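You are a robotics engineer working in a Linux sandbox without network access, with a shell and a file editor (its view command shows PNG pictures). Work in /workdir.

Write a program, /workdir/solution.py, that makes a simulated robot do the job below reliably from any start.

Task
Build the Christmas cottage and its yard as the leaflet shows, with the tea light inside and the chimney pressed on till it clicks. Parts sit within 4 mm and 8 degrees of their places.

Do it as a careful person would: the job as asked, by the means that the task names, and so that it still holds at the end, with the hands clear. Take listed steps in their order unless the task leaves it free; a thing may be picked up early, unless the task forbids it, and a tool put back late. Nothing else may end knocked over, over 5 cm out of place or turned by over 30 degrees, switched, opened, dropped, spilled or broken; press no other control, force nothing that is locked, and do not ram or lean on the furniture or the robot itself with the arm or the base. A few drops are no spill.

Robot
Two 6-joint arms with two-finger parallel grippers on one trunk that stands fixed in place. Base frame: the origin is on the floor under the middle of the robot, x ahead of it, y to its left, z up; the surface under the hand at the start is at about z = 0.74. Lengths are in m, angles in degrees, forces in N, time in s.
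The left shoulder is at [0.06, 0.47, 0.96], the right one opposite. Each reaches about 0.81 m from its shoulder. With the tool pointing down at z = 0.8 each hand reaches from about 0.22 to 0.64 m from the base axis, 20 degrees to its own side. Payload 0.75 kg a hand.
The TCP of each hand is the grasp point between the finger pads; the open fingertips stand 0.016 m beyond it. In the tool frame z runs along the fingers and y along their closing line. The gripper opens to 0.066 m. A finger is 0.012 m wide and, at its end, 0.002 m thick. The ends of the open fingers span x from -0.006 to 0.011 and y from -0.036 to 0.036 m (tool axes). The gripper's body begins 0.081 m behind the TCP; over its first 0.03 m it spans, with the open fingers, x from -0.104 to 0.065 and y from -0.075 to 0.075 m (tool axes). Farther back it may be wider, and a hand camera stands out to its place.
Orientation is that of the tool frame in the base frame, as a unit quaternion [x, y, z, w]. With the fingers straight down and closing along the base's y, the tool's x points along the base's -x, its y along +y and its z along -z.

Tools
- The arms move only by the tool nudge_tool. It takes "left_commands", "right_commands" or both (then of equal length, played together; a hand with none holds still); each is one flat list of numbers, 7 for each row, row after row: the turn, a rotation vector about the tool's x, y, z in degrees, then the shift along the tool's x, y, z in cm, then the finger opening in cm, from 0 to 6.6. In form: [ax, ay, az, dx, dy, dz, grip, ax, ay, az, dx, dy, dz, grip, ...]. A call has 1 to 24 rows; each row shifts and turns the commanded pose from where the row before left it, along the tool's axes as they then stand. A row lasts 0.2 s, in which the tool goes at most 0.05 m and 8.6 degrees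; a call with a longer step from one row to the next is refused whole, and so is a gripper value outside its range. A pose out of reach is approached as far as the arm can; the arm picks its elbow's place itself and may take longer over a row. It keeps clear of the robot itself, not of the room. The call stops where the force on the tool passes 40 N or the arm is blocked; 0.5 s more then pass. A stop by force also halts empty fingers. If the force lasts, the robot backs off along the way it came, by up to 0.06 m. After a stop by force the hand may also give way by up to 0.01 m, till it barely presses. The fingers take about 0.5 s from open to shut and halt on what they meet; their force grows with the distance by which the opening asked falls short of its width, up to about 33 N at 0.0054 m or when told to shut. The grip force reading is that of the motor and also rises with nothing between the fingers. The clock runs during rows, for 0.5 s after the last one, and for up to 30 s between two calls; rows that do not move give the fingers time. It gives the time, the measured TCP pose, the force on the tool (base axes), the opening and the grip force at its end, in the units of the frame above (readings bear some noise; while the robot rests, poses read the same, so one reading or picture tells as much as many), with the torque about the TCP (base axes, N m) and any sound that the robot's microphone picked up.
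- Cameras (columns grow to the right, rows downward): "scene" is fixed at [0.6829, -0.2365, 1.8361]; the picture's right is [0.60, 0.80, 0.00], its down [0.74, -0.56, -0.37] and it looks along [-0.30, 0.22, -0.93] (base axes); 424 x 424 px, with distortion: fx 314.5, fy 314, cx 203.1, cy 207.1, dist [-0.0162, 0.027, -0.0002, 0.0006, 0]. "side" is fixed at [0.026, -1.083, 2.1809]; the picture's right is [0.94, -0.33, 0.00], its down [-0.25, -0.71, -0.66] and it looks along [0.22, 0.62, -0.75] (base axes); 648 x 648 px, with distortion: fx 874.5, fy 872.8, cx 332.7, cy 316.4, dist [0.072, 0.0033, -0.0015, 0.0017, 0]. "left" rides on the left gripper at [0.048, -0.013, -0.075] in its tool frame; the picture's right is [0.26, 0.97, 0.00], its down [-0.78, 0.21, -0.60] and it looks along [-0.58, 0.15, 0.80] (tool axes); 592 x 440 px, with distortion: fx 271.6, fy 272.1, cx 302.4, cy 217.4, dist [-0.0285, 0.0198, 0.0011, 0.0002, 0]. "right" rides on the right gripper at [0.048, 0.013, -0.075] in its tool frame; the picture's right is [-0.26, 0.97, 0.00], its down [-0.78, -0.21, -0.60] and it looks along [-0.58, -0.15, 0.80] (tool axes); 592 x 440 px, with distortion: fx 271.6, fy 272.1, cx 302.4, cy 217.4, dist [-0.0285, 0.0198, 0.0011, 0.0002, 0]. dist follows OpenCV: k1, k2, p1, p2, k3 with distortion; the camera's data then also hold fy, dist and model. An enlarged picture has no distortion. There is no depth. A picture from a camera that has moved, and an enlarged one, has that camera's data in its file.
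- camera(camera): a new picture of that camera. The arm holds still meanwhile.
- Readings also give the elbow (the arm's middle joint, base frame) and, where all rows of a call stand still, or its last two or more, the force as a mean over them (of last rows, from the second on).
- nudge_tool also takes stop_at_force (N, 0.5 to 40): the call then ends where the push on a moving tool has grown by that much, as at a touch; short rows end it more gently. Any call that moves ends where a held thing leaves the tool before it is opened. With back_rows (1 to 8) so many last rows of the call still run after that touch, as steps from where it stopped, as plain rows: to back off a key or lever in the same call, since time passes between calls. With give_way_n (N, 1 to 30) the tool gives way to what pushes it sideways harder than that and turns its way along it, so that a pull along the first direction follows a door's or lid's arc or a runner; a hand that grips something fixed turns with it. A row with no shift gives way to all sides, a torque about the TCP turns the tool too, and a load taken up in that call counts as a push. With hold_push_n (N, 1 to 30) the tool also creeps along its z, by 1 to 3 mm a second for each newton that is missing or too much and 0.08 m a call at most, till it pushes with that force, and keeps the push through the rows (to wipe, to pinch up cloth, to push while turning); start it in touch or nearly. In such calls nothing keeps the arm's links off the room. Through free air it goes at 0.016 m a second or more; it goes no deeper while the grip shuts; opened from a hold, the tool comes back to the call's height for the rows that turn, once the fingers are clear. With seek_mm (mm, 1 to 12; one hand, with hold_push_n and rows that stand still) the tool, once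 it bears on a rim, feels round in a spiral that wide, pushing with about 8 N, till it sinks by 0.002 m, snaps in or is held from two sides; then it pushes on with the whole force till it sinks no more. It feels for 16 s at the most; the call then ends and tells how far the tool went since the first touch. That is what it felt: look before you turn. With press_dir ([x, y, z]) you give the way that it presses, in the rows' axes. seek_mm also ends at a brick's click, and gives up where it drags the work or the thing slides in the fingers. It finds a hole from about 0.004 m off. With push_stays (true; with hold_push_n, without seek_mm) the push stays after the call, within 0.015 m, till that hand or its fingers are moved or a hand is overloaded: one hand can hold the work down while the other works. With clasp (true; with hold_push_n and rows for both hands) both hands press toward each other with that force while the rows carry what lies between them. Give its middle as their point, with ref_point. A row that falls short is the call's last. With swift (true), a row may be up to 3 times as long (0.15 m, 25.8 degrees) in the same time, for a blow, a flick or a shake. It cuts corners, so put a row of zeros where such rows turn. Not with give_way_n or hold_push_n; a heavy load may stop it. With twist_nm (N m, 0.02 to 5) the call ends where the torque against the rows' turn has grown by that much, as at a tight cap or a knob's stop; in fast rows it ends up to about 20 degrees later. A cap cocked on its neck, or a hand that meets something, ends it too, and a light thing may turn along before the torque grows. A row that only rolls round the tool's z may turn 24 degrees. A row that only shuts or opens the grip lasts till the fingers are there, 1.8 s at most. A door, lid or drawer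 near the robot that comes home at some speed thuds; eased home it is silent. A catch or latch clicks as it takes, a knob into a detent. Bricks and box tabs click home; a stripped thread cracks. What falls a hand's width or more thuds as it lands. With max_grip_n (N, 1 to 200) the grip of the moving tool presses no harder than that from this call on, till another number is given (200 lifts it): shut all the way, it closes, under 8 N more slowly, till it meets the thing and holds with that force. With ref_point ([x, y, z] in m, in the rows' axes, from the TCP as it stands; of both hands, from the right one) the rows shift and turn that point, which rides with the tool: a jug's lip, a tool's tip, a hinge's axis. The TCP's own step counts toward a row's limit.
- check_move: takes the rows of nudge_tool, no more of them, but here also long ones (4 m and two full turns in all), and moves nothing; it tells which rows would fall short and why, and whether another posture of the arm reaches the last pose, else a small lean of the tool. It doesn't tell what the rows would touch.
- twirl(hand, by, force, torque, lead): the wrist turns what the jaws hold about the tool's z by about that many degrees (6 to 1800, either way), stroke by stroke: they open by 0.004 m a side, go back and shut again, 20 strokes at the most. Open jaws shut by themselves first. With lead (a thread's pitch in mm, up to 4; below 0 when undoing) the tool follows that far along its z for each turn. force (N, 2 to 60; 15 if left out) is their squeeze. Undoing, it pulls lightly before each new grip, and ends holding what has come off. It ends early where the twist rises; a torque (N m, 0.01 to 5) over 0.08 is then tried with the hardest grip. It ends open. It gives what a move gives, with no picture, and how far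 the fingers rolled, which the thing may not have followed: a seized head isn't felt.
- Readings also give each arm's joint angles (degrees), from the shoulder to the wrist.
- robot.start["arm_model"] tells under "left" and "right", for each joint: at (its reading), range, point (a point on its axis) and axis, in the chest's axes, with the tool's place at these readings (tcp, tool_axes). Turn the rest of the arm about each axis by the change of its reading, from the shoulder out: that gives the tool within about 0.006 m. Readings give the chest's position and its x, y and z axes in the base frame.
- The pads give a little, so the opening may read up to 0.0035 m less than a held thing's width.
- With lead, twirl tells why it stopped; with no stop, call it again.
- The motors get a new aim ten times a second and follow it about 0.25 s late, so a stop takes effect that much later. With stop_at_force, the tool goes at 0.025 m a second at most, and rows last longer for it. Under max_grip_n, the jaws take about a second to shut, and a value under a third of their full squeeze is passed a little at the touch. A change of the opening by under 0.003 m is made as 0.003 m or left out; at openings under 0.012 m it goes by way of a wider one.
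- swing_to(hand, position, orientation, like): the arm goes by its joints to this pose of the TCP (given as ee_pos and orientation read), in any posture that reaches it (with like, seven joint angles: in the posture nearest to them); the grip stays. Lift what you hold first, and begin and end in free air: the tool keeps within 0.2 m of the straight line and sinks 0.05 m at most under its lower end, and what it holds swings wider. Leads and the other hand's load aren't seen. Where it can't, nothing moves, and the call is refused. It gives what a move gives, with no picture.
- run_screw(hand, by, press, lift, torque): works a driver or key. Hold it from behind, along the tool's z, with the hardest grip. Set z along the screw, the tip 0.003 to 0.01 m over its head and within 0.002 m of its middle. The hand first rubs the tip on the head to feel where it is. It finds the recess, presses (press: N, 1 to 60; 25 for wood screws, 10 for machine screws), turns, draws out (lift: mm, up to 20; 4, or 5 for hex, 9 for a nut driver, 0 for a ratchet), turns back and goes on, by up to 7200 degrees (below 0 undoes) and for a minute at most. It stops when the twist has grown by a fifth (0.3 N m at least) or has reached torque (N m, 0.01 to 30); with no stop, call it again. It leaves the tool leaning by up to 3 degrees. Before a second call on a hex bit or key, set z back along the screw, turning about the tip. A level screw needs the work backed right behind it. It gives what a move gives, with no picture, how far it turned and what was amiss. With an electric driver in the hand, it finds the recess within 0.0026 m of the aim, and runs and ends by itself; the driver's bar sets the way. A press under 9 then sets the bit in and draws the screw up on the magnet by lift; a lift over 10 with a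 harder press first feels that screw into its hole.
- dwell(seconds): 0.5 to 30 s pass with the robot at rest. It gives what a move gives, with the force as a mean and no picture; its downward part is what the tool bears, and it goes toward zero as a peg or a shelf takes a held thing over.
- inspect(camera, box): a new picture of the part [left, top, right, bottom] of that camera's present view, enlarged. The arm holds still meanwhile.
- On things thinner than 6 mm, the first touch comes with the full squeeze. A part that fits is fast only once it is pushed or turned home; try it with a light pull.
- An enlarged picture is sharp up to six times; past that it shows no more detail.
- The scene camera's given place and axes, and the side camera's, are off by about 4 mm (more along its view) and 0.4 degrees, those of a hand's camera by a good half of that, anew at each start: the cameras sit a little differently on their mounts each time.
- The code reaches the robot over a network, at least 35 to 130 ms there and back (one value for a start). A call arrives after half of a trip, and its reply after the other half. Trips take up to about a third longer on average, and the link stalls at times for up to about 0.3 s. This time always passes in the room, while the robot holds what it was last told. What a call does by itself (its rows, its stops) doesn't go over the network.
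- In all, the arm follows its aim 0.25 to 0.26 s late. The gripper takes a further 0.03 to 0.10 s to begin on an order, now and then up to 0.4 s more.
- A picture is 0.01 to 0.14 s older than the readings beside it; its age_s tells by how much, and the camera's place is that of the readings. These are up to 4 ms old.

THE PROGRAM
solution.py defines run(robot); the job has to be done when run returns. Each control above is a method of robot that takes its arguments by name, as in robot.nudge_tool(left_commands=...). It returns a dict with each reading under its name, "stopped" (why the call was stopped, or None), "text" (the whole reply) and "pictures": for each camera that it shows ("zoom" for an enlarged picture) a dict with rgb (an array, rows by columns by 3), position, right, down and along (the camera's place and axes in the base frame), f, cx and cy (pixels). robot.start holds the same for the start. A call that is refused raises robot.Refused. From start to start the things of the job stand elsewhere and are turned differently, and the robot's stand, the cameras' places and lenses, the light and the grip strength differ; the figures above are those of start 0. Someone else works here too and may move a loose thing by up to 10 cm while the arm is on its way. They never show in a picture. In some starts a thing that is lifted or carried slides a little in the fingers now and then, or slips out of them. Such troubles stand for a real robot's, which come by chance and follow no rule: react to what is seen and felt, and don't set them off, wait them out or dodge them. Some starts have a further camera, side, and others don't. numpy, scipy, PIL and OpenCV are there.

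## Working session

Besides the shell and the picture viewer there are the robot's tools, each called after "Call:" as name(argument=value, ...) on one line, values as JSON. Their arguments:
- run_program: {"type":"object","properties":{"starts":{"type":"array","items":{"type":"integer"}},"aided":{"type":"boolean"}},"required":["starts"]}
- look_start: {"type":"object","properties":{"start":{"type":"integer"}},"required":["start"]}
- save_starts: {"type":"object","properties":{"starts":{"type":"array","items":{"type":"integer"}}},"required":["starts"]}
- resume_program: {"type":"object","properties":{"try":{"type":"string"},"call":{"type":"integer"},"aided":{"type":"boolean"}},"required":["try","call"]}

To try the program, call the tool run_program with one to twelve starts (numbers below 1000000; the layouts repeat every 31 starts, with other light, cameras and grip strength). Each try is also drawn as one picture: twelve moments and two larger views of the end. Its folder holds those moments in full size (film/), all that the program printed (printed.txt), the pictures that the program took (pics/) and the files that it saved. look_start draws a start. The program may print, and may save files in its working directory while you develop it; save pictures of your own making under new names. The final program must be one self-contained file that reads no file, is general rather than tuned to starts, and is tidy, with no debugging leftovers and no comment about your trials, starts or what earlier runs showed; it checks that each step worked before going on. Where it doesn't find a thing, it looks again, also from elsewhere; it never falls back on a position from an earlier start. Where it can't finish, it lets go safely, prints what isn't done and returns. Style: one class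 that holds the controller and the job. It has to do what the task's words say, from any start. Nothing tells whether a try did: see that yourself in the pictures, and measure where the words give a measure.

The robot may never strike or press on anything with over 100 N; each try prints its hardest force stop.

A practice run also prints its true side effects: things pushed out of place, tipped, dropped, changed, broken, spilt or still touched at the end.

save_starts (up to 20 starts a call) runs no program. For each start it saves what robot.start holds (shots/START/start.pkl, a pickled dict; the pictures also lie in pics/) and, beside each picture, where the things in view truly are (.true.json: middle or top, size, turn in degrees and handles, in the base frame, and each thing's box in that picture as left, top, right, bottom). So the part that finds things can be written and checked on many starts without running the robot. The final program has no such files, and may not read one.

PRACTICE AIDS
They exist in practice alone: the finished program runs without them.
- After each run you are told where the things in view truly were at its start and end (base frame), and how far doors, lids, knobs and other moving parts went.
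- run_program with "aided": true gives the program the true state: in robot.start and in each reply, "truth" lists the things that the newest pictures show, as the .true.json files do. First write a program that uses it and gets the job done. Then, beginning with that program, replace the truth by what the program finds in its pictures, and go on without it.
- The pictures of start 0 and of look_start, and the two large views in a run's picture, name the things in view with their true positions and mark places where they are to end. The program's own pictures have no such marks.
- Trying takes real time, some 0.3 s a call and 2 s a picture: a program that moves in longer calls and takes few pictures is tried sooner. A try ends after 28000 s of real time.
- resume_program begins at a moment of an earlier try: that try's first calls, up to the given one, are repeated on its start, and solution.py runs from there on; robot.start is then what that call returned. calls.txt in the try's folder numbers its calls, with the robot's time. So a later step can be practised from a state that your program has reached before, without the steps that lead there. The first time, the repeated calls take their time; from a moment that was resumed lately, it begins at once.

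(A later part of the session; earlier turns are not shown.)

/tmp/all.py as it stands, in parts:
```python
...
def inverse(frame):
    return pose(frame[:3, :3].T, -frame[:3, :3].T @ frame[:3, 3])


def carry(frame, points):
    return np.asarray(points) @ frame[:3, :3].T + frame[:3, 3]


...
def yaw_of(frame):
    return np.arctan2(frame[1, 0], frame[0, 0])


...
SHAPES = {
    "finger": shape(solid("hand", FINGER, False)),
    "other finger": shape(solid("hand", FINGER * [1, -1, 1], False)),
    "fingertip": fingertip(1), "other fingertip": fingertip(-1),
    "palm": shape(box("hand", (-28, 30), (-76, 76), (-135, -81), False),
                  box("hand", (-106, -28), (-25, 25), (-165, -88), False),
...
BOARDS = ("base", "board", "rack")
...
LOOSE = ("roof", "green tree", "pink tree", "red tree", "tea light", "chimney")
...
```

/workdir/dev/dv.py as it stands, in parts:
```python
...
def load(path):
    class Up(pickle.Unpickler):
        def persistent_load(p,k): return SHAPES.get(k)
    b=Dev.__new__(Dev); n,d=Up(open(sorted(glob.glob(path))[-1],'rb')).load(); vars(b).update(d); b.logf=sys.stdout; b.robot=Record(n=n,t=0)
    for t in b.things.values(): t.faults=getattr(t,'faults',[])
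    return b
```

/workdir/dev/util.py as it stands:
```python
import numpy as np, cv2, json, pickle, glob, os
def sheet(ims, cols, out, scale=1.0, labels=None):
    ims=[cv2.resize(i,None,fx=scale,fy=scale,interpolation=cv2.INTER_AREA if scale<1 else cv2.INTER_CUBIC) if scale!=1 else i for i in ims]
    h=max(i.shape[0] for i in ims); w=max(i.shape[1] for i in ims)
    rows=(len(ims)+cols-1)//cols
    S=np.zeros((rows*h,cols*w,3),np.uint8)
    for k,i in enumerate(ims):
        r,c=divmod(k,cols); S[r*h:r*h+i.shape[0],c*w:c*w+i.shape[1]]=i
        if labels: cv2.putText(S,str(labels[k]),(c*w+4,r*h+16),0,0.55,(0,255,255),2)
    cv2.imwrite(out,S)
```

```bash
cd /workdir && cat src/f_find.py
```

```text
    # ------------------------------------------------------------ finding the kit

    def family(self, item):
        """The item and all that stands on it."""
        return [item] + [member for other in self.things.values() if other.parent is item for member in self.family(other)]

    def supports(self):
        """The table and the boards."""
        return self.fixed[:1] + [self.things[name] for name in BOARDS]

    def relocate(self, item, frame, spread, parent=None):
        """Notes that the item, with all that stands on it, is somewhere else."""
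        members, change = self.family(item), frame @ inverse(item.pose)
        self.put(item, frame, spread, parent)
        for member in members[1:]:
            self.put(member, change @ member.pose, SEATED, member.parent)

    def measure_table(self, shot):
        """Finds the table's edges, and so the wall to its left and the laden side table to its right."""
        proof = evidence(shot.views[0], [thing("backdrop", flat(550, 0, 520))])
        row, column, plain = cells(proof, TABLE_GRID)
        cost = proof.cost[row, column]
        green = plain & (cost[..., MATERIAL["table"]] < np.minimum(cost[..., MATERIAL["hand"]], 1.4))
        green = ndimage.binary_opening(green, iterations=3)
        (right, top), (left, _) = np.percentile(TABLE_GRID[green][:, 1:] / MM, [0.5, 99.5], axis=0)
        near = np.percentile(TABLE_GRID[0, green.argmax(1)[green.any(1)], 0], 20) / MM
        self.fixed = [fixture(box("table", (near, 1200), (right, left), (top - 30, top))),
                      fixture(box("snow", (0, 1200), (left + 18, left + 100), (top - 30, top + 600), False)), BENCH,
                      fixture(box("hand", (near - 100, 1200), (right - 600, right - 20), (top - 30, top), False)),
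                      fixture(box("hand", (near - 100, 1200), (right - 600, right - 130), (top, top + 120), False))]

    def measure_leaflet(self, shots):
        """Rules out the space in which the leaflet stands: the largest patch of the table that is hidden in all shots."""
        seen, bare = np.zeros((2,) + TABLE_GRID.shape[:2], bool)
        for shot in shots:
            proof = evidence(self.aimed(shot).views[0], self.others())
            row, column, plain = cells(proof, TABLE_GRID)
            seen |= plain
            bare |= plain & (proof.cost[row, column, MATERIAL["table"]] < 1.2)
        inside = (outside(self.fixed[0].shape.solids[0], TABLE_GRID - 0.02 * Z + 0.05 * Y) < 0) & (TABLE_GRID[..., 1] > -0.2)
        hidden = seen & inside & ~ndimage.binary_opening(bare, iterations=2) & (TABLE_GRID[..., 0] < 0.9)
        labels, count = ndimage.label(ndimage.binary_opening(hidden, np.ones((9, 9))))
        if count:
            patch = TABLE_GRID[labels == 1 + np.bincount(labels.ravel())[1:].argmax()] / MM
            foot = patch[patch[:, 0] < patch[:, 0].min() + 120]
            foot = foot[ConvexHull(foot[:, :2]).vertices]
            self.fixed.append(fixture(solid("hand", [point + [x, y, z] for point in foot for y in (-55, 55)
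                                                     for x, z in ((-8, 0), (80, 320), (300, 320), (300, 0))], False)))

    def options(self, item, shots, near=None, wrong=()):
        """Where the shots' colours suggest that a thing is: near a point, or anywhere on the table but at the wrong places."""
        members, table = self.family(item), self.fixed[0].shape.solids[0]
        others = self.others(*members) + [fixture(box("hand", *(place[:, None] / MM + [-22, 22]), False)) for place in wrong]
        proofs = [evidence(view, others) for shot in shots for view in self.aimed(shot).views[1:] or shot.views]
        region = np.c_[table.low[:2], np.minimum(table.high[:2], [0.62 if item.kind in BOARDS else 0.82, 1])]
        if near is not None:
            region = np.clip(near[:2], region[:, 0], region[:, 1])[:, None] + [-0.05, 0.05]
        supports, least = (self.fixed[:1], -0.2) if item.kind in BOARDS else (self.supports(), -0.4 if near is None else -1)
        scale, distinct = np.array([1, 1, 2, 0.04, 0.04, 0.04]), []
        for option in likely_poses(proofs, members, supports, region, stances(item.kind), least):
            borne = outside(table, carry(option.pose, item.shape.middle) * [1, 1, 0] + [0, 0.01, TABLE_TOP - 0.015]) < 0
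            if borne and option.share > 0.1 and all(norm(difference(item.kind, option.pose, other.pose) * scale) > 0.015 for other in distinct):
                distinct.append(option)
        return [option for option in distinct if near is None or not mistaken(proofs, item.shape, option.pose)]

    def find_board(self, item, shots):
        """Finds the base, the rack or the board; the edges of it and of what stands on it tell which way round it is."""
        def fitted(frame, chosen):
            self.relocate(item, frame, ROUGHLY)
            fits = [self.fit(shot, self.family(item)) for shot in chosen]
            return Record(pose=twisted(frame, fits[0].change[:6] * [1, 1, 0, 0, 0, 1]),
                          share=sum(fit.found.sum() for fit in fits) / (sum(fit.seen.sum() for fit in fits) + 30))

        before, frames = item.pose, [option.pose for option in self.options(item, shots)[:12]] + [item.pose]
        rough = sorted((fitted(frame, shots[:1]) for frame in frames + [frames[0] @ flat(0, 0, 0, yaw) for yaw in range(15, 360, 15)]),
                       key=lambda fit: -fit.share)
        best = max((fitted(frame, shots) for fit in rough[:2] for frame in ways_round(fit.pose, 4)), key=lambda fit: fit.share)
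        item.sure = best.share > 0.6
        self.relocate(item, best.pose if item.sure else before, ROUGHLY)
        if item.sure:
            self.observe(shots[0], self.family(item))
            self.observe_all(shots[1:])

    def overview(self, *corners):
        """The scene camera's picture, enlarged round these points of the table, or else over each half of it."""
        shot = self.shoot("scene")
        for points in [corners] if corners else [[(x, y * side, 0.76) for x in (0.26, 0.76) for y in (-0.1, 0.6)] for side in (1, -1)]:
            self.enlarge(shot, np.array(points))
        return shot

    def outlook(self, index):
        """Pictures of the whole table from the scene camera and from both hands, which look from elsewhere each time."""
        for arm in self.arms.values():
            x, y, distance, elevation, azimuth = OUTLOOKS[index % len(OUTLOOKS)]
            side = SIDE[arm.hand]
            tool = eye_pose(arm, np.array([x, y * side, 0.75]), distance, elevation, -azimuth * side)
            if arm.synced:
                self.travel(arm, tool)
            else:
                self.swing(arm, tool)
        return [self.overview(), *map(self.shoot, SIDE)]

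    def spot(self, item, shots, wrong=()):
        """Notes where a loose part most likely is, leaving out the places where it was looked for in vain."""
        options = [option for option in self.options(item, shots, None, wrong) if not self.taken(item, option.pose)]
        self.relocate(item, options[0].pose if options else NOWHERE, spread_of(5, 10))
        return bool(options)

    def survey(self):
        """Finds the table, the boards with their stock, and roughly the loose parts."""
        for arm in self.arms.values():
            self.calibrate(arm)
        for name in BOARDS + LOOSE:
            item = self.add(name, name, NOWHERE, SEATED)
            for member, kind, place in STOCK.get(name, ()):
                self.add(member, kind, NOWHERE @ flat(*place), SEATED, item)
        first = self.overview()
        for index in range(len(OUTLOOKS)):
            shots = self.outlook(index)
            if not self.fixed:
                self.measure_table(shots[0])
            for name in BOARDS:
                if not self.things[name].sure:
                    self.find_board(self.things[name], shots)
            if all(self.things[name].sure for name in BOARDS):
                break
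        else:
            raise Trouble("the base, the rack or the board can't be found")
        self.observe_all(shots)
        self.measure_table(self.aimed(shots[0]))
        shots += [first] + self.outlook(index + 1)
        self.observe_all(shots[-3:])
        self.measure_leaflet(shots)
        for name in LOOSE:
            self.spot(self.things[name], shots)

    def pinpoint(self, item):
        """Looks closely from two sides at where a part is thought to be, and finds just how it lies there."""
        target, shots, axis = middle_of(item), [], None
        box_around = target + lattice(*[(step * (item.shape.radius + 0.02), 1) for step in np.eye(3)]) * [1, 1, 0.6]
        for _ in range(2):
            arm = self.watch_from([view for arm in self.arms.values() if not arm.load
                                   for view in self.viewpoints(arm, [item], target, 0.14 + item.shape.radius, axis, elevation=45)])
            if arm:
                shots.append(self.shoot(arm.hand))
                self.observe_all(shots[-1:])
                axis = np.cross(Z, target - self.enlarge(shots[-1], box_around).views[0].pose[:3, 3])
        shots.append(self.overview(*box_around))
        views, best = [shot.views[-1] for shot in shots], Record(merit=0.9, pose=None)
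        options = self.options(item, shots, target)[:5]
        if "tree" not in item.kind:                           # the other parts can be told by their edges alone
            options.append(Record(pose=item.pose, share=0.35, score=options[0].score if options else 1))
        for option in options:
            upright = option.pose[2, 2] > 0.9999
            spread = spread_of((4, 4, 1), (0.7, 0.7, 5)) if upright else spread_of((4, 4, 2), 8)
            fit = align(views, self.others(item), [moved(item, option.pose)], spread, np.zeros(6), (16, 10, 6, 4))
            share = fit.found[0] / (fit.seen[0] + 10)
            merit = share + option.share * option.score / options[0].score
            self.note("%.2f/%.2f/%.2f" % (option.share, option.score * 1e3, share))
            if merit > best.merit and share > 0.4 and not self.taken(item, twisted(option.pose, fit.change)):
                best = Record(merit=merit, pose=twisted(option.pose, fit.change))
        item.sure = best.pose is not None
        if item.sure:
            self.relocate(item, best.pose, spread_of(2, 3))
            if item.kind == "post":
                self.find_grooves(item, views)
        return shots

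    def find_grooves(self, item, views):
        """Turns a post's pose till its grooves lie where the views show dark stripes."""
        frames, depths = ways_round(item.pose, 4), np.zeros(4)
        stripes = np.array([[(9, y, z) for z in range(6, 62, 4)] for y in (-5.5, 0, 5.5)]) * MM
        for index, view in product(range(4), views):
            eye, points = view.pose[:3, 3], carry(frames[index], stripes)
            rays = (points - eye).reshape(-1, 3)
            bare = (cast(self.others(item) + view.hands, eye, unit(rays))[0] > norm(rays)).reshape(3, -1).all(0)
            left, middle, right = np.log(colours_at(view.rgb, project(view, points)).sum(2) + 1)
            facing = max(-unit(rays[0]) @ frames[index][:3, 0], 0)
            depths[index] += facing ** 2 * np.clip(np.minimum(left, right) - middle - 0.13, -0.13, 0.13) @ bare
        self.note("grooves %s" % depths)
        item.pose = frames[np.argmax(depths + np.roll(depths, -1))]

    def locate(self, item):
        """Finds a part unless its pose is known: first where it was, then all over the table."""
        wrong = []
        for index in range(len(OUTLOOKS) + 2):
            if not item.sure and item.pose[2, 3] > 0:
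                wrong.append(middle_of(item))
                self.pinpoint(item)
            if item.sure:
                return
            shots = self.outlook(index)
            self.observe_all(shots)
            self.spot(item, shots, wrong[1:])
        raise Trouble(f"the {item.name} can't be found")

    def look(self, arms, focus, close=None):
        """Corrects the estimate by these hands' pictures, enlarged round some points if they are given.

        A thing of the focus that doesn't show well where it is expected is looked for around there. Gives those not found.
        """
        shots = [self.shoot(arm.hand) if close is None else self.enlarge(self.shoot(arm.hand), close) for arm in arms]
        shares = self.observe_all(shots)
        for item in focus:
            if self.seek(shots, item):
                shares.update(self.observe_all(shots, self.family(item)))
        return [item.name for item in focus if shares.get(item.name, 1) < 0.5]

    def seek(self, shots, item):
        """Tries the ways in which a thing may have slid, and takes one that fits the shots clearly better, if any."""
        members, (pivot, twists) = self.family(item), self.leeway(item)
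        others = self.others(*members)

        def fitted(twist):
            change = twisted(pivot, twist) @ inverse(pivot)
            first, *borne = (moved(member, change @ member.pose) for member in members)
            root = 2.5 * lever((first.pose - pivot)[:3, 3]) @ twists
            fit = align([self.aimed(shot).views[0 if item.kind in BOARDS else -1] for shot in shots], others + borne, [first],
                        root @ root.T + spread_of(0.4, 0.2), np.zeros(6), (12, 7, 4, 2.5) if twist.any() else (4, 2.5))
            return Record(pose=twisted(first.pose, fit.change), found=fit.found[0], share=(fit.found[0] + 15) / (fit.seen[0] + 20))

        if fitted(np.zeros(6)).share > (0.86 if item.holder else 0.74):
            return False
        for shot in shots:
            if len(shot.views) == 1 and item.kind not in BOARDS:
                self.enlarge(shot, skin_of(item))
        present = fitted(np.zeros(6))
        fits = [fitted(size * twist) for twist in twists.T for size in (-16, -12, -8, -4, 4, 8, 12, 16)
                if abs(size) * norm(twist * np.repeat([1, 2 * item.shape.radius], 3)) > 2.5 * MM]
        best = max([present] + [fit for fit in fits if fit.found >= present.found and not self.buried(item, fit.pose)],
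                   key=lambda fit: fit.share - norm((fit.pose - item.pose)[:3, 3]) / 0.5)
        self.note("%.2f>%.2f" % (present.share, best.share))
        if best.share < max(present.share + 0.12 / len(shots), 0.55):
            return False
        change = twisted(item.pose, difference(item.kind, item.pose, best.pose)) @ inverse(item.pose)
        for member in members:
            member.pose = change @ member.pose
        if item.holder:
            item.hold = inverse(item.holder.tool) @ item.pose
        self.unsettle(item, 2)
        return True

    def buried(self, item, frame):
        """Whether more of a thing than its pegs would be in the ground, were it there."""
        points = carry(frame, item.shape.skin[item.shape.skin[:, 2] >= 0])
        return np.any(points[:, 2] < ground(self.supports(), points) - 3 * MM)

    def taken(self, item, frame):
        """Whether much of a thing would be inside another one whose pose is known, were it there."""
        points = carry(frame, item.shape.patches[:, :3])
        return any(np.mean(np.min([outside(body, carry(inverse(other.pose), points)) for body in other.shape.solids], 0) < 2 * MM) > 0.5
                   for other in self.things.values() if other.sure and other is not item and other.kind not in BOARDS)

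    def leeway(self, item):
        """A pivot, and as columns the twists about it by which a thing may slide a little, in the fingers or where it stands."""
        if not item.holder:
            lengthwise = 2 if item.kind == "roof" else 0.7
            spread = spread_of((1, 1, 0), (0, 0, 0.4)) if item.kind in BOARDS else spread_of((lengthwise, 0.7, 0.7), 1)
            return pose(None, item.pose[:3, 3]), both(item.pose[:3, :3]) @ np.sqrt(spread)
        closing = item.holder.tool[:3, 1]
        level = unit(np.cross(closing, Z))
        return (pose(None, carry(item.holder.tool, PADS)),
                both(np.c_[level, closing, np.cross(level, closing)]) @ np.sqrt(spread_of((1, 0.2, 1), (0.5, 1.5, 0.5))))

    def unsettle(self, item, size):
        """Allows for a thing's having slid by about that many millimetres."""
        pivot, twists = self.leeway(item)
        axes = item.holder.tool[:3, :3] if item.holder else np.eye(3)
        root = size * both(axes.T) @ lever((item.pose - pivot)[:3, 3]) @ twists
        self.loosen(item, root @ root.T)

    def doubt(self):
        """Allows for the boards' having been nudged, and for the arms' being less well known than was thought."""
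        for name in BOARDS:
            self.unsettle(self.things[name], 3)
        for arm in self.arms.values():
            self.spread[arm.slot, arm.slot] += ARM_DOUBT
```

```bash
cd /workdir && cat dev/t67.py dev/t68.py dev/dv.py dev/pl.py dev/exp19.py dev/build.py; sed -n 1,200p dev/devkit.py
```

```text
from dv import *
def takes(b,it):
    kind=PARTS[it.kind]; r=[]
    for arm in b.arms.values():
        r+=[(l.cost,arm.hand[0],np.degrees(np.arctan2(-g.pose[2,0],-g.pose[2,2])),g.rank) for g in kind.grips for l in [b.easiest(arm,it,ways_round(it.pose,kind.turns if kind.round else 1),g,.04,12)] if l]
    return len(r),['%.1f %s %d r%d'%x for x in sorted(r)[:4]]
if __name__=='__main__':
  for s,names in ((25,['tea light']),(27,['chimney','pink tree']),(29,['pink tree','red tree','green tree','gable 2','roof'])):
    b=load('/workdir/runs/033_start%d/cp_finish*'%s)
    for n in names:
        it=b.things[n]; print(s,n,it.pose[:3,2],takes(b,it))
        keep={k:t.pose for k,t in b.things.items()}
        for k,t in b.things.items():
            if t is not it and k not in BOARDS: t.pose=NOWHERE
        print('   alone',takes(b,it))
        for k,t in b.things.items(): t.pose=keep[k]
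  a=b.arms['right']; a.error[:]=0
  for tilt in (0,15,30,45,55,65,75):
    out=[]
    for lim in (40,26,18):
        R=[r for r in np.arange(.4,.85,.002) for j in [joints_for('right',pose(None,[.06+r,-.47,0])@grip_pose(Z*.745,0,0,-tilt if grip_pose(Z,0,0,10)[0,2]<0 else tilt))] if j is not None and j[2]>lim*DEG and j[4]>8*DEG]
        j=joints_for('right',pose(None,[.06+R[-1],-.47,0])@grip_pose(Z*.745,0,0,-tilt if grip_pose(Z,0,0,10)[0,2]<0 else tilt)); out.append('%.3f w%.0f'%(R[-1],j[4]/DEG))
    print(tilt,out)
# collects the start poses of all layouts -> lay.pkl
from dv import *
import re
L={}
for d in sorted(glob.glob('/workdir/runs/0[23]*_start*'))[::-1]:
    s=int(d.split('start')[1])%31
    if s in L or int(d.split('runs/')[1][:3]) in(29,31): continue
    try: a=load(d+'/cp_survey_*'); f=sorted(glob.glob(d+'/cp_drag_*'),key=lambda f:int(f.split('_')[-1][:-4]))[0]; b=load(f)
    except Exception: continue
    log=open(d+'/log.txt').read(); aside=re.findall('ASIDE (.*)',log[:log.index('] drag')])
    L[s]=dict(dir=d,poses={n:(a if n in BOARDS or n in aside or not b.things[n].sure else b).things[n].pose for n in BOARDS+LOOSE},fixed=[x.shape.solids[0].corners for x in a.fixed],unsure=[n for n in LOOSE[1:] if n in aside or not b.things[n].sure])
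pickle.dump(L,open('lay.pkl','wb'))
for s in sorted(L):
    P=L[s]['poses']; t=L[s]['fixed'][0]; q=lambda n:'%3.0f,%4.0f'%(P[n][0,3]*1e3,P[n][1,3]*1e3)
    def rel(n):
        m=carry(inverse(P['board'])@P[n],SHAPES[n].middle)*1e3; return '%4.0f,%4.0f/%3.0f%s'%(m[0],m[1],np.degrees(np.arccos(P[n][2,2].clip(-1,1))),'?' if n in L[s]['unsure'] else ' ')
    print('%2d'%s,'T%3.0f %4.0f %3.0f'%(t[:,0].min()*1e3,t[:,1].min()*1e3,t[:,1].max()*1e3),len(L[s]['fixed']),*[q(n) for n in BOARDS],'|',*[rel(n) for n in LOOSE[1:]])
import sys,glob,pickle,json,time; sys.path.insert(0,'/workdir/dev')
from util import sheet
_s=''.join(open(f).read() for f in sorted(glob.glob('/workdir/src/*.py')))+'\n'+open('/workdir/dev/devkit.py').read()
open('/tmp/all.py','w').write(_s); exec(compile(_s,'/tmp/all.py','exec'))
def load(path):
    class Up(pickle.Unpickler):
        def persistent_load(p,k): return SHAPES.get(k)
    b=Dev.__new__(Dev); n,d=Up(open(sorted(glob.glob(path))[-1],'rb')).load(); vars(b).update(d); b.logf=sys.stdout; b.robot=Record(n=n,t=0)
    for t in b.things.values(): t.faults=getattr(t,'faults',[])
    return b
from dv import *
def why(b,name,parent,spot):
    it=b.things[name]; kind=PARTS[it.kind]; seat=b.things[parent].pose@spot
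    print(name,middle_of(it)*1e3,'axis',it.pose[:3,2],'seat',seat[:3,3]*1e3)
    for arm in b.arms.values():
        for what,frames,rise in (('take',ways_round(it.pose,kind.turns if kind.round else 1),.04),('set',ways_round(seat,kind.turns),kind.entry+.02)):
            r=[(l.cost,np.degrees(np.arctan2(-g.pose[2,0],-g.pose[2,2])),g.rank) for g in kind.grips for l in [b.easiest(arm,it,frames,g,rise,12)] if l]
            print(' ',arm.hand,what,len(r),[('%.1f %d r%d'%x) for x in sorted(r)[:8]])
if __name__=='__main__':
    b=load(sys.argv[1]); 
    for n,p,s in STEPS:
        if n==sys.argv[2]: why(b,n,p,s)
CAP=1900
def body(b): b.work()
import sys,glob
src=''.join(open(f).read() for f in sorted(glob.glob('/workdir/src/*.py')))
if len(sys.argv)>1: src+='\n'+open('/workdir/dev/devkit.py').read()+'\n'+open('/workdir/dev/'+sys.argv[1]+'.py').read()
open('/workdir/solution.py','w').write(src.rstrip()+'\n')
compile(src,'solution.py','exec')
import pickle,time,os,traceback
np.set_printoptions(precision=2,suppress=True,linewidth=200)
U=np.array([1e3]*3+[1/DEG]*3)
def draw(view,things,targets=None,scale=1,spacing=3):
    im=cv2.resize(np.clip(view.rgb[...,::-1],0,255).astype(np.uint8),None,fx=scale,fy=scale,interpolation=cv2.INTER_CUBIC)
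    e=outline(view,things,targets or things,spacing)
    if not len(e.points): return im
    off,sure=find_edges(view,e,2.5)
    for p,o,s in zip(project(view,e.points),off,sure):
        c=(0,255,0) if s>0.1 and abs(o)<1.6 else (255,0,255)
        q=np.round((p+0.5)*scale-0.5).astype(int); im[max(q[1],0):q[1]+1+(scale>1),max(q[0],0):q[0]+1+(scale>1)]=c
    return im
CAP=1450
class Counted:
    def __init__(s,robot): s.r=robot; s.start=robot.start; s.Refused=robot.Refused; s.n=0; s.truth={}; s.t=0; s.last=robot.start
    def __getattr__(s,name):
        f=getattr(s.r,name)
        def call(**k):
            s.n+=1
            if s.n>CAP: raise RuntimeError('call cap')
            r=f(**k); s.t=r.get('time_s',s.t); s.last=r; return r
        return call
class Dev(Builder):
    def __init__(s,robot):
        s.logf=open('log.txt','w'); s.moves=[]; s.k=0; s.t0=time.time(); s.keep=True
        if {'left','right'}<=set(robot.start.get('pictures') or ()): super().__init__(Counted(robot))
        else: s.robot=Counted(robot)
    def log(s,*a):
        print('[%d %.0fs]'%(s.robot.n,s.robot.t),*[('%.2f'%x if isinstance(x,float) else x) for x in a],file=s.logf,flush=True)
    def note(s,t): s.notes=getattr(s,'notes',[])+[t]
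    def send(s,arm,aims,rest=0,**o):
        before=(arm.aim.copy(),arm.joints.copy()); r=super().send(arm,aims,rest,**o)
        s.moves.append((arm.hand,before,aims,arm.aim.copy(),arm.joints.copy(),o,r['stopped'],s.robot.n))
        return r
    def seek(s,shots,item):
        before=item.pose; s.notes=[]; got=super().seek(shots,item)
        if s.notes:
            s.log('  seek#%d'%s.k,item.name,*s.notes,*(['->',difference(item.kind,before,item.pose)*U] if got else [])); s.notes=[]
            V=[s.aimed(h).views[-1] for h in shots]; cv2.imwrite('see/%03d.jpg'%s.k,np.hstack([draw(v,s.others(),[item])[:min(u.size[1] for u in V)] for v in V]),[1,90]); s.k+=1
        return got
    def build(s,name,*a):
        if getattr(s,'current','')!=name: s.current=name; s.log('=====',name,'%.0fs real'%(time.time()-s.t0))
        ok=super().build(name,*a)
        if ok: s.save(name)
        return ok
    def survey(s):
        super().survey(); s.save('survey')
    def draw_base(s):
        ok=super().draw_base(); s.save('drag'); return ok
    def review(s):
        s.current='review'; s.log('=====','review'); return super().review()
    def finish(s):
        s.save('finish'); s.log('GAVE UP' if s.left_of(STEPS) else 'ALL DONE',[x[0] for x in s.left_of(STEPS)]); super().finish()
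    def recover(s):
        s.save('trouble'); super().recover()
    def doubt(s):
        s.log('  doubt'); super().doubt()
    def read(s,r):
        extra=[l for l in r['text'].split('\n') if not l.startswith(('time_s','left_','right_','chest','head pan','left joints','right joints','stops so far'))]
        if s.robot.n and extra: s.log('  reply',extra,*([r['left_ft_force'],r['right_ft_force']] if r['stopped'] else []))
        return super().read(r)
    def hand_over(s,item,meeting):
        super().hand_over(item,meeting); s.log('passed',item.name)
    def fit(s,shot,targets,others=None):
        r=super().fit(shot,targets,others); s.lastfit=(r,targets); s.fits=getattr(s,'fits',[])[-5:]+[(r,targets)]; return r
    def correct(s,slopes,expected,change,left):
        s.lastfit=next(f for f in s.fits if f[0].slopes is slopes); super().correct(slopes,expected,change,left)
    def observe(s,shot,targets,others=None):
        got=super().observe(shot,targets,others); r,T=s.lastfit; d=r.change.reshape(-1,6)*U
        s.log('  see#%d'%s.k,shot.camera[0],'sur %.1f'%np.sqrt(r.change@np.linalg.solve(r.expected,r.change)),' '.join('%s%s:%d/%d(%.1f)'%('' if got.get(t.name,0)>=.55 else '~',t.name[:4]+t.name[-1]*t.name[-1].isdigit(),f,n,norm(x[:3])) for t,f,n,x in zip(T,r.found,r.seen,d) if n>=12 and (t.holder or t.name in BOARDS or t.name==getattr(s,'current','') or f<.55*n)),
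              ' '.join('!%s:%.2f'%(t.name,got[t.name]) for t in targets if not any(t is u for u in T) and t.name in got))
        if s.keep:
            s.aimed(shot); os.makedirs('see',exist_ok=True)
            cv2.imwrite('see/%03d.jpg'%s.k,np.hstack([draw(v,others+targets if others else s.others(),targets)[:min(u.size[1] for u in shot.views)] for v in shot.views]),[1,90])
            if len(shot.views)>1 and shot.arm:
                v=shot.views[-1]; s.dump('see/%03d.pkl'%s.k,Record(view=Record(**{**vars(v),'rgb':cv2.imencode('.jpg',v.rgb.astype(np.uint8),[1,96])[1]}),things={n:moved(t,t.pose) for n,t in s.things.items()},fixed=s.fixed,held=[t.name for t in s.things.values() if t.holder]))
        s.k+=1
        return got
    def plan(s,item,*a,**k):
        t=time.process_time(); p=super().plan(item,*a,**k); tl=lambda g:'%d/r%d'%(np.degrees(np.arctan2(-g.pose[2,0],-g.pose[2,2])),g.rank)
        s.log('PLAN',item.name,'%.1fs'%(time.process_time()-t),*(('start',p.start.arm.hand,tl(p.start.grip),float(p.start.cost),'end',p.end.arm.hand,tl(p.end.grip),float(p.end.cost),'meet %s %.1f'%(tl(p.meeting.grip),p.meeting.cost) if p.meeting else 'STOP %s'%(p.end.frame[:3,3]*1e3).round() if p.stopover else '','= %.1f'%p.cost) if p else ('none',)))
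        return p
    def pinpoint(s,item):
        before=item.pose; shots=super().pinpoint(item); s.aimed(shots[-1]); os.makedirs('see',exist_ok=True)
        cv2.imwrite('see/pin%03d.jpg'%s.k,np.hstack([draw(h.views[-1],s.others(),[item])[:424] for h in shots]),[1,90])
        s.log('PIN#%d'%s.k,item.name,item.sure,middle_of(item)*1e3,'tilt %.0f'%np.degrees(np.arccos(item.pose[2,2].clip(-1,1))),*getattr(s,'notes',[])); s.notes=[]
        s.k+=1
        if not item.sure: s.pin=(item.name,before,shots); s.save('pin'); del s.pin
        return shots
    def dump(s,path,obj):
        class P(pickle.Pickler):
            def persistent_id(p,o): return 'marks' if isinstance(o,np.ndarray) and o.ndim==2 and o.shape[1]==14 else next((k for k,v in SHAPES.items() if v is o),None) if isinstance(o,Record) and hasattr(o,'solids') else None
        with open(path,'wb') as f: P(f).dump(obj)
    def save(s,name):
        s.dump('cp_%s_%d.pkl'%(name.replace(' ',''),s.robot.n),(s.robot.n,{k:v for k,v in vars(s).items() if k not in('robot','logf','fits','lastfit')+('moves',)*(name!='end')}))
    def restore(s,path):
        class Up(pickle.Unpickler):
            def persistent_load(p,k): return SHAPES.get(k)
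        n,d=Up(open(path,'rb')).load(); d.pop('t0'); vars(s).update(d); s.robot.n=n
def truths(reply):
    t=reply.get('truth') or []
    return t['things'] if isinstance(t,dict) else t
def run(robot):
    b=Dev(robot)
    try: body(b)
    except Exception: traceback.print_exc(file=b.logf); print('EXC')
    b.save('end')
```

```bash
cd /workdir/dev && export OMP_NUM_THREADS=1 OPENBLAS_NUM_THREADS=1 && cat > t69.py <<'E'
from dv import *
L=pickle.load(open('lay.pkl','rb'))
for s in sorted(L):
    P=L[s]['poses']; t=L[s]['fixed'][0]; q=lambda n:'%3.0f,%4.0f,%4.0f'%(P[n][0,3]*1e3,P[n][1,3]*1e3,np.degrees(yaw_of(P[n])))
    def rel(n,b='board'):
        m=carry(inverse(P[b])@P[n],SHAPES[n].middle)*1e3; return '%4.0f,%4.0f/%3.0f%s'%(m[0],m[1],np.degrees(np.arccos(P[n][2,2].clip(-1,1))),'?' if n in L[s]['unsure'] else ' ')
    print('%2d'%s,'T%3.0f %4.0f %3.0f'%(t[:,0].min()*1e3,t[:,1].min()*1e3,t[:,1].max()*1e3),*[q(n) for n in BOARDS],'|',*[rel(n) for n in LOOSE[1:]],rel('roof','rack'))
E
python t69.py; ls /workdir/shots | tr '\n' ' '
```

```text
 1 T225 -525 665 473,  77, -87 420,-238, -90 421, 400, -83 |   95, 256/102    13, 224/106   145,  76/  1   -28, -58/  1  -160,  61/180    90,  60/  0 
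 2 T270 -570 615 505,  39, -98 444,-275, -93 480, 354, -92 |  -90,  95/  0   164, -48/  0     6, 153/  1   -48, -57/  0  -137,-164/ 86    55,  99/  0 
 4 T270 -585 605 479,  24, -11 462,-307, -89 472, 317, -85 |  -33, 151/  1    -6,  94/  1   250, 115/102    -3,-161/ 37   -88,  48/ 85    52,  84/  0 
 5 T275 -585 610 519,  16, -91 466,-306, -90 464, 342, -95 | -208, 110/101    -8,  95/  1     3, 155/  1    77,-176/ 90   -37, -43/ 86    63,  92/  0 
 6 T280 -565 625 516,  -1,  14 512,-295, -83 472, 327,-107 |  -90,  93/  0    -6,  93/  0   149,  92/  0    80,  52/  1    24,-160/  0    87,  63/  0 
 7 T270 -580 610 522,  20, -95 451,-301, -96 470, 349, -98 | -115, 154/  0    -5,  96/  0    79,  96/  0   -50, -96/  2   153,-127/ 85    66, 112/  0 
 8 T215 -480 710 422, 127,-159 436,-200, -84 404, 452, -95 |  -91,  96/  0    -7,  96/  0   222,  99/102   107,-203/135  -131, -18/ 97?   85,  80/  0 
 9 T275 -575 620 458,  30,-172 477,-283, -91 456, 358, -95 |  227, 132/100    -6,  94/  1    79,  94/  1  -155,  42/ 40    58,  47/ 87    56,  87/  0 
12 T325 -530 665 548,  97, -96 502,-224, -90 506, 390, -91 |  -91,  94/  0   232,-126/106    89, 237/104   -16, 109/  1    -2, -37/ 86    52,  60/  0 
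14 T270 -580 610 465,  27,  87 473,-285, -93 453, 313, -89 | -180,  48/ 47?   21, 223/106   145, 137/  2   -10,-159/ 40   -86, 108/ 85    53,  58/  0 
15 T270 -485 710 488, 111, -90 466,-178, -93 453, 432,-103 |  -32, 156/  0    -6,  95/  0   146, 100/  0   -57,-109/  3   -87,  39/ 91?   32, 107/  0 
16 T230 -580 610 443,  13, -92 428,-290, -90 430, 329, -98 |   71, 150/  0   216, 139/107   148,  72/  0    -4,  93/  1   -55,  82/ 85    79,  87/  0 
17 T325 -535 660 527,  45,  -6 498,-274, -92 502, 363, -98 |  -92,  95/  0   112, 179/  1   -27, 155/  0  -134, -94/  1   -22,-152/128    57,  68/  0 
18 T270 -585 610 416, -24, -93 454,-329, -84 484, 349, -81 |  -91,  93/  0    -5,  92/  0   102, 230/104  -122,-128/  0   119,  82/ 85    40,  80/  0 
19 T275 -580 610 520,  -5, -84 471,-308, -87 489, 336,-105 |  -39, 238/102    56,-155/  1    14, 243/103   158, 135/ 34   -16,-157/ 86    69,  76/  0 
20 T325 -530 660 578,  65, -89 527,-250, -90 513, 391,-105 |   -2, 151/  1   -10,-155/  2   -79, 148/  0  -110,-131/  1    98,  42/ 85    54,  59/  0 
21 T280 -580 615 448,   6, -89 495,-285, -86 461, 313, -84 |   75,  96/  0   141,  69/  6   234,   7/ 93   -49, -64/  7   -17,  50/ 85    76, 113/  0 
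22 T325 -575 620 503,  18, -89 556,-288, -92 499, 353, -90 |  -90,  95/  0    35,-220/106   229,  99/104    35,  38/  1  -155, -16/ 92?   74,  93/  0 
23 T275 -575 615 506,  10, -98 487,-319, -74 480, 324, -81 |  -90,  94/  1    -5,  93/  1   219,  74/104  -125, -67/  1    78,  -5/ 85    62,  82/  0 
24 T270 -580 610 496,  17, -91 493,-276, -94 444, 332, -96 |  -90,  95/  0    -5,  95/  1   146, 117/  1   -15,-120/  2   -14, -58/ 85    88,  63/  0 
25 T325 -580 610 522,  14,  -2 565,-295, -88 515, 333, -95 |  -92,  96/  0   213,  -8/106    79,  96/  0    13, 160/ 42    18,-157/179   112,  95/  0 
26 T275 -580 615 492,  50, -91 465,-285, -85 475, 350, -98 | -104, 237/103   147,-112/  0   224,  76/104   -81,-127/  0    59,  68/ 85    51,  58/  0 
27 T320 -480 710 570, 134,  84 521,-191, -90 510, 435, -92 |  250,  55/100    31, 227/106  -181, -33/ 78?   36,  66/  1    82, 201/ 84    55,  59/  0 
28 T325 -580 615 519,  28, -14 523,-290, -90 500, 337, -90 |  -91,  96/  0  -174,  10/102?  225, -59/104  -109,-135/  0   -35,-162/180    49,  60/  0 
29 T370 -580 615 592,  17, -83 571,-302, -94 612, 361, -90 |  -27, 156/  0    52, 228/106   131, 233/104    26,  58/  2   154, -85/180    63,  63/  0 
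30 T325 -580 615 544,  22, 179 510,-291, -91 548, 323, -92 | -120, 155/  1  -148,-118/  1   -58, 235/104   -67, -43/  2   -99,-103/ 85    69,  52/  0 
0 1 10 11 12 13 14 15 2 3 4 5 6 7 8 9 
```

```bash
cd /workdir
grep -h "TROUBLE" runs/03[023]_*/log.txt runs/02[578]_*/log.txt | sed 's/^\[[0-9]* [0-9]*s\] //' | sort | uniq -c | sort -rn | head -30; for d in runs/0{23,25,27,28,29,30,32,33}_*; do grep -H -m1 "TROUBLE the \(base\|rack\|board\) is not" $d/log.txt; done; cd dev; export OMP_NUM_THREADS=1 OPENBLAS_NUM_THREADS=1; cat > t70.py <<'E'
from dv import *
L=pickle.load(open('lay.pkl','rb'))
for n in LOOSE[1:]:
  out=[]
  for s in sorted(L):
    P=L[s]['poses']; F=inverse(P['board'])@P[n]
    if F[2,2]<.95 and F[2,2]>-.95 and n not in L[s]['unsure']: out.append('%d:(%.0f,%.0f)%.0f'%(s,F[0,3]*1e3,F[1,3]*1e3,np.degrees(np.arctan2(F[1,2],F[0,2]))))
  print(n,*out)
print([int(np.degrees(yaw_of(L[s]['poses']['roof'])))%180 for s in sorted(L)])
for s in sorted(L):
    t=L[s]['fixed'][0]; f=L[s]['fixed'][-1]; f=f[f[:,2]<.8]; print(s,len(L[s]['fixed']),'%.0f [%.0f %.0f]'%((f[:,0].min()-t[:,0].min())*1e3,(f[:,1].min()-t[:,1].max()+.612)*1e3,(f[:,1].max()-t[:,1].max()+.612)*1e3),end='; ')
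E
python t70.py
```

```text
     46 TROUBLE no grip takes the snowman to its place
     40 TROUBLE no grip takes the chimney to its place
     20 TROUBLE there is no free way
     20 TROUBLE no grip gets hold of the green tree
     19 TROUBLE no grip gets hold of the chimney
     13 TROUBLE the lamp doesn't get into a useful grip
     11 TROUBLE the lamp doesn't go in
     11 TROUBLE no grip gets hold of the tea light
     10 TROUBLE the chimney can't be found
     10 TROUBLE the base is not where it was expected
      8 TROUBLE the tea light sits badly in the fingers
      8 TROUBLE the red tree can't be found
      7 TROUBLE the pink tree slipped out of the fingers
      7 TROUBLE the pink tree can't be found
      5 TROUBLE the post 2 doesn't go in
      5 TROUBLE the fingers missed the pink tree
      4 TROUBLE the red tree doesn't go in
      4 TROUBLE the post 4 is not where it was expected
      4 TROUBLE the post 2 is not where it was expected
      4 TROUBLE the fingers missed the red tree
      3 TROUBLE the red tree is not where it was expected
      3 TROUBLE the fence 1 sits badly in the fingers
      3 TROUBLE no grip gets hold of the door wall
      2 TROUBLE the snowman is not where it was expected
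      2 TROUBLE the fence 1 is not where it was expected
      2 TROUBLE the chimney sits badly in the fingers
      2 TROUBLE the chimney is not where it was expected
      2 TROUBLE a place is out of reach
      1 TROUBLE the snowman doesn't go in
      1 TROUBLE the roof slipped out of the fingers
runs/025_start7/log.txt:[885 1586s] TROUBLE the base is not where it was expected
runs/027_start0/log.txt:[599 938s] TROUBLE the base is not where it was expected
runs/027_start10/log.txt:[566 895s] TROUBLE the base is not where it was expected
runs/029_start41/log.txt:[1302 1926s] TROUBLE the base is not where it was expected
runs/030_start20/log.txt:[76 160s] TROUBLE the base is not where it was expected
runs/030_start21/log.txt:[609 1018s] TROUBLE the base is not where it was expected
runs/032_start54/log.txt:[95 208s] TROUBLE the base is not where it was expected
runs/033_start81/log.txt:[82 172s] TROUBLE the base is not where it was expected
green tree 1:(98,210)94 5:(-164,124)-162 9:(182,132)0 19:(-41,193)87 26:(-102,191)93 27:(205,55)0
pink tree 1:(14,197)92 12:(206,-129)6 14:(20,197)89 16:(189,138)1 22:(35,-193)-90 25:(186,-7)-0 27:(30,200)88 29:(52,201)91
red tree 4:(230,145)-55 8:(186,95)6 12:(93,202)97 18:(102,194)90 19:(15,207)92 21:(198,4)5 22:(193,101)-4 23:(184,74)-0 26:(189,82)-10 28:(191,-51)-12 29:(131,197)90 30:(-58,200)90
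tea light 4:(-2,-150)-91 5:(73,-159)-80 8:(94,-200)-10 9:(-144,42)180 14:(-11,-147)-89 19:(148,135)3 25:(13,148)89
chimney 2:(-128,-176)127 4:(-78,60)-130 5:(-28,-31)-126 7:(155,-142)100 9:(66,60)-121 12:(-9,-23)-62 14:(-98,100)33 16:(-40,87)-164 17:(-28,-142)-60 18:(134,85)-168 19:(-1,-158)175 20:(108,54)-129 21:(-15,35)98 23:(77,-20)85 24:(-27,-66)30 26:(45,75)-29 27:(69,210)-34 30:(-107,-117)60
[96, 167, 166, 108, 1, 166, 92, 32, 87, 92, 77, 101, 150, 99, 129, 74, 93, 19, 3, 35, 174, 82, 84, 88, 107, 176]
1 6 392 [-43 447]; 2 6 432 [12 512]; 4 6 452 [2 572]; 5 6 397 [-13 477]; 6 6 402 [17 487]; 7 6 407 [-28 607]; 8 6 392 [2 497]; 9 6 392 [-8 487]; 12 6 412 [37 567]; 14 6 352 [7 547]; 15 6 427 [-8 487]; 16 6 357 [22 602]; 17 6 407 [22 507]; 18 6 412 [52 547]; 19 6 472 [-8 572]; 20 6 387 [72 607]; 21 6 412 [77 597]; 22 6 397 [-48 417]; 23 6 402 [-38 502]; 24 6 407 [-18 562]; 25 6 397 [2 552]; 26 6 452 [-33 532]; 27 6 457 [-23 552]; 28 6 387 [17 617]; 29 6 387 [12 447]; 30 6 412 [17 557]; 
```

```bash
cd /workdir/dev && grep -n "def ground" -A12 ../src/c_vision.py; grep -n "def lattice" -A6 ../src/c_vision.py; for r in "030 20" "032 54" "033 81"; do set -- $r; grep "\] drag" ../runs/$1_start$2/log.txt | head -4; echo; done
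```

```text
292:def ground(supports, points):
293-    """The height of the table or the board under each point."""
294-    height = np.zeros(points.shape[:-1])
295-    for item in supports:
296-        top, local = item.shape.solids[0], carry(inverse(item.pose), points)[..., :2]
297-        over = np.all((local > top.low[:2]) & (local < top.high[:2]), -1)
298-        height = np.maximum(height, over * (item.pose[2, 3] + top.high[2]))
299-    return height
300-
301-
302-def likely_poses(proofs, members, supports, region, stances, least):
303-    """The most likely poses of a thing that rests somewhere in a region, best first, each with its score."""
304-    random, model, surface = np.random.default_rng(0), members[0].shape, surface_of(members)
197:def lattice(*steps):
198-    """All sums of whole multiples of some twists, each given as (twist, greatest multiple)."""
199-    counts = np.meshgrid(*[np.arange(-count, count + 1) for _, count in steps])
200-    return sum(count.reshape(-1, 1) * np.asarray(twist) for count, (twist, _) in zip(counts, steps))
201-
202-
203-def spread_of(shift, angle):
[73 145s] drag [0.58 0.06 0.76] [-0.17 -0.02  0.  ]
[85 177s] drag [0.52 0.08 0.76] [-0.11 -0.04  0.  ]
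[96 201s] drag [0.41 0.04 0.76] [ 0. -0.  0.]
[96 201s] drag [0.41 0.04 0.76] [ 0. -0.  0.]

[84 181s] drag [0.51 0.01 0.76] [-0.13  0.01  0.  ]
[105 220s] drag [0.42 0.02 0.76] [-0.04  0.    0.  ]
[116 244s] drag [0.38 0.02 0.76] [-0. -0.  0.]
[116 244s] drag [0.38 0.02 0.76] [-0. -0.  0.]

[79 162s] drag [ 0.52 -0.01  0.76] [-0.14  0.03  0.  ]
[90 184s] drag [0.61 0.01 0.76] [-0.23  0.    0.  ]
[137 264s] drag [0.61 0.01 0.76] [-0.23  0.03  0.  ]
```

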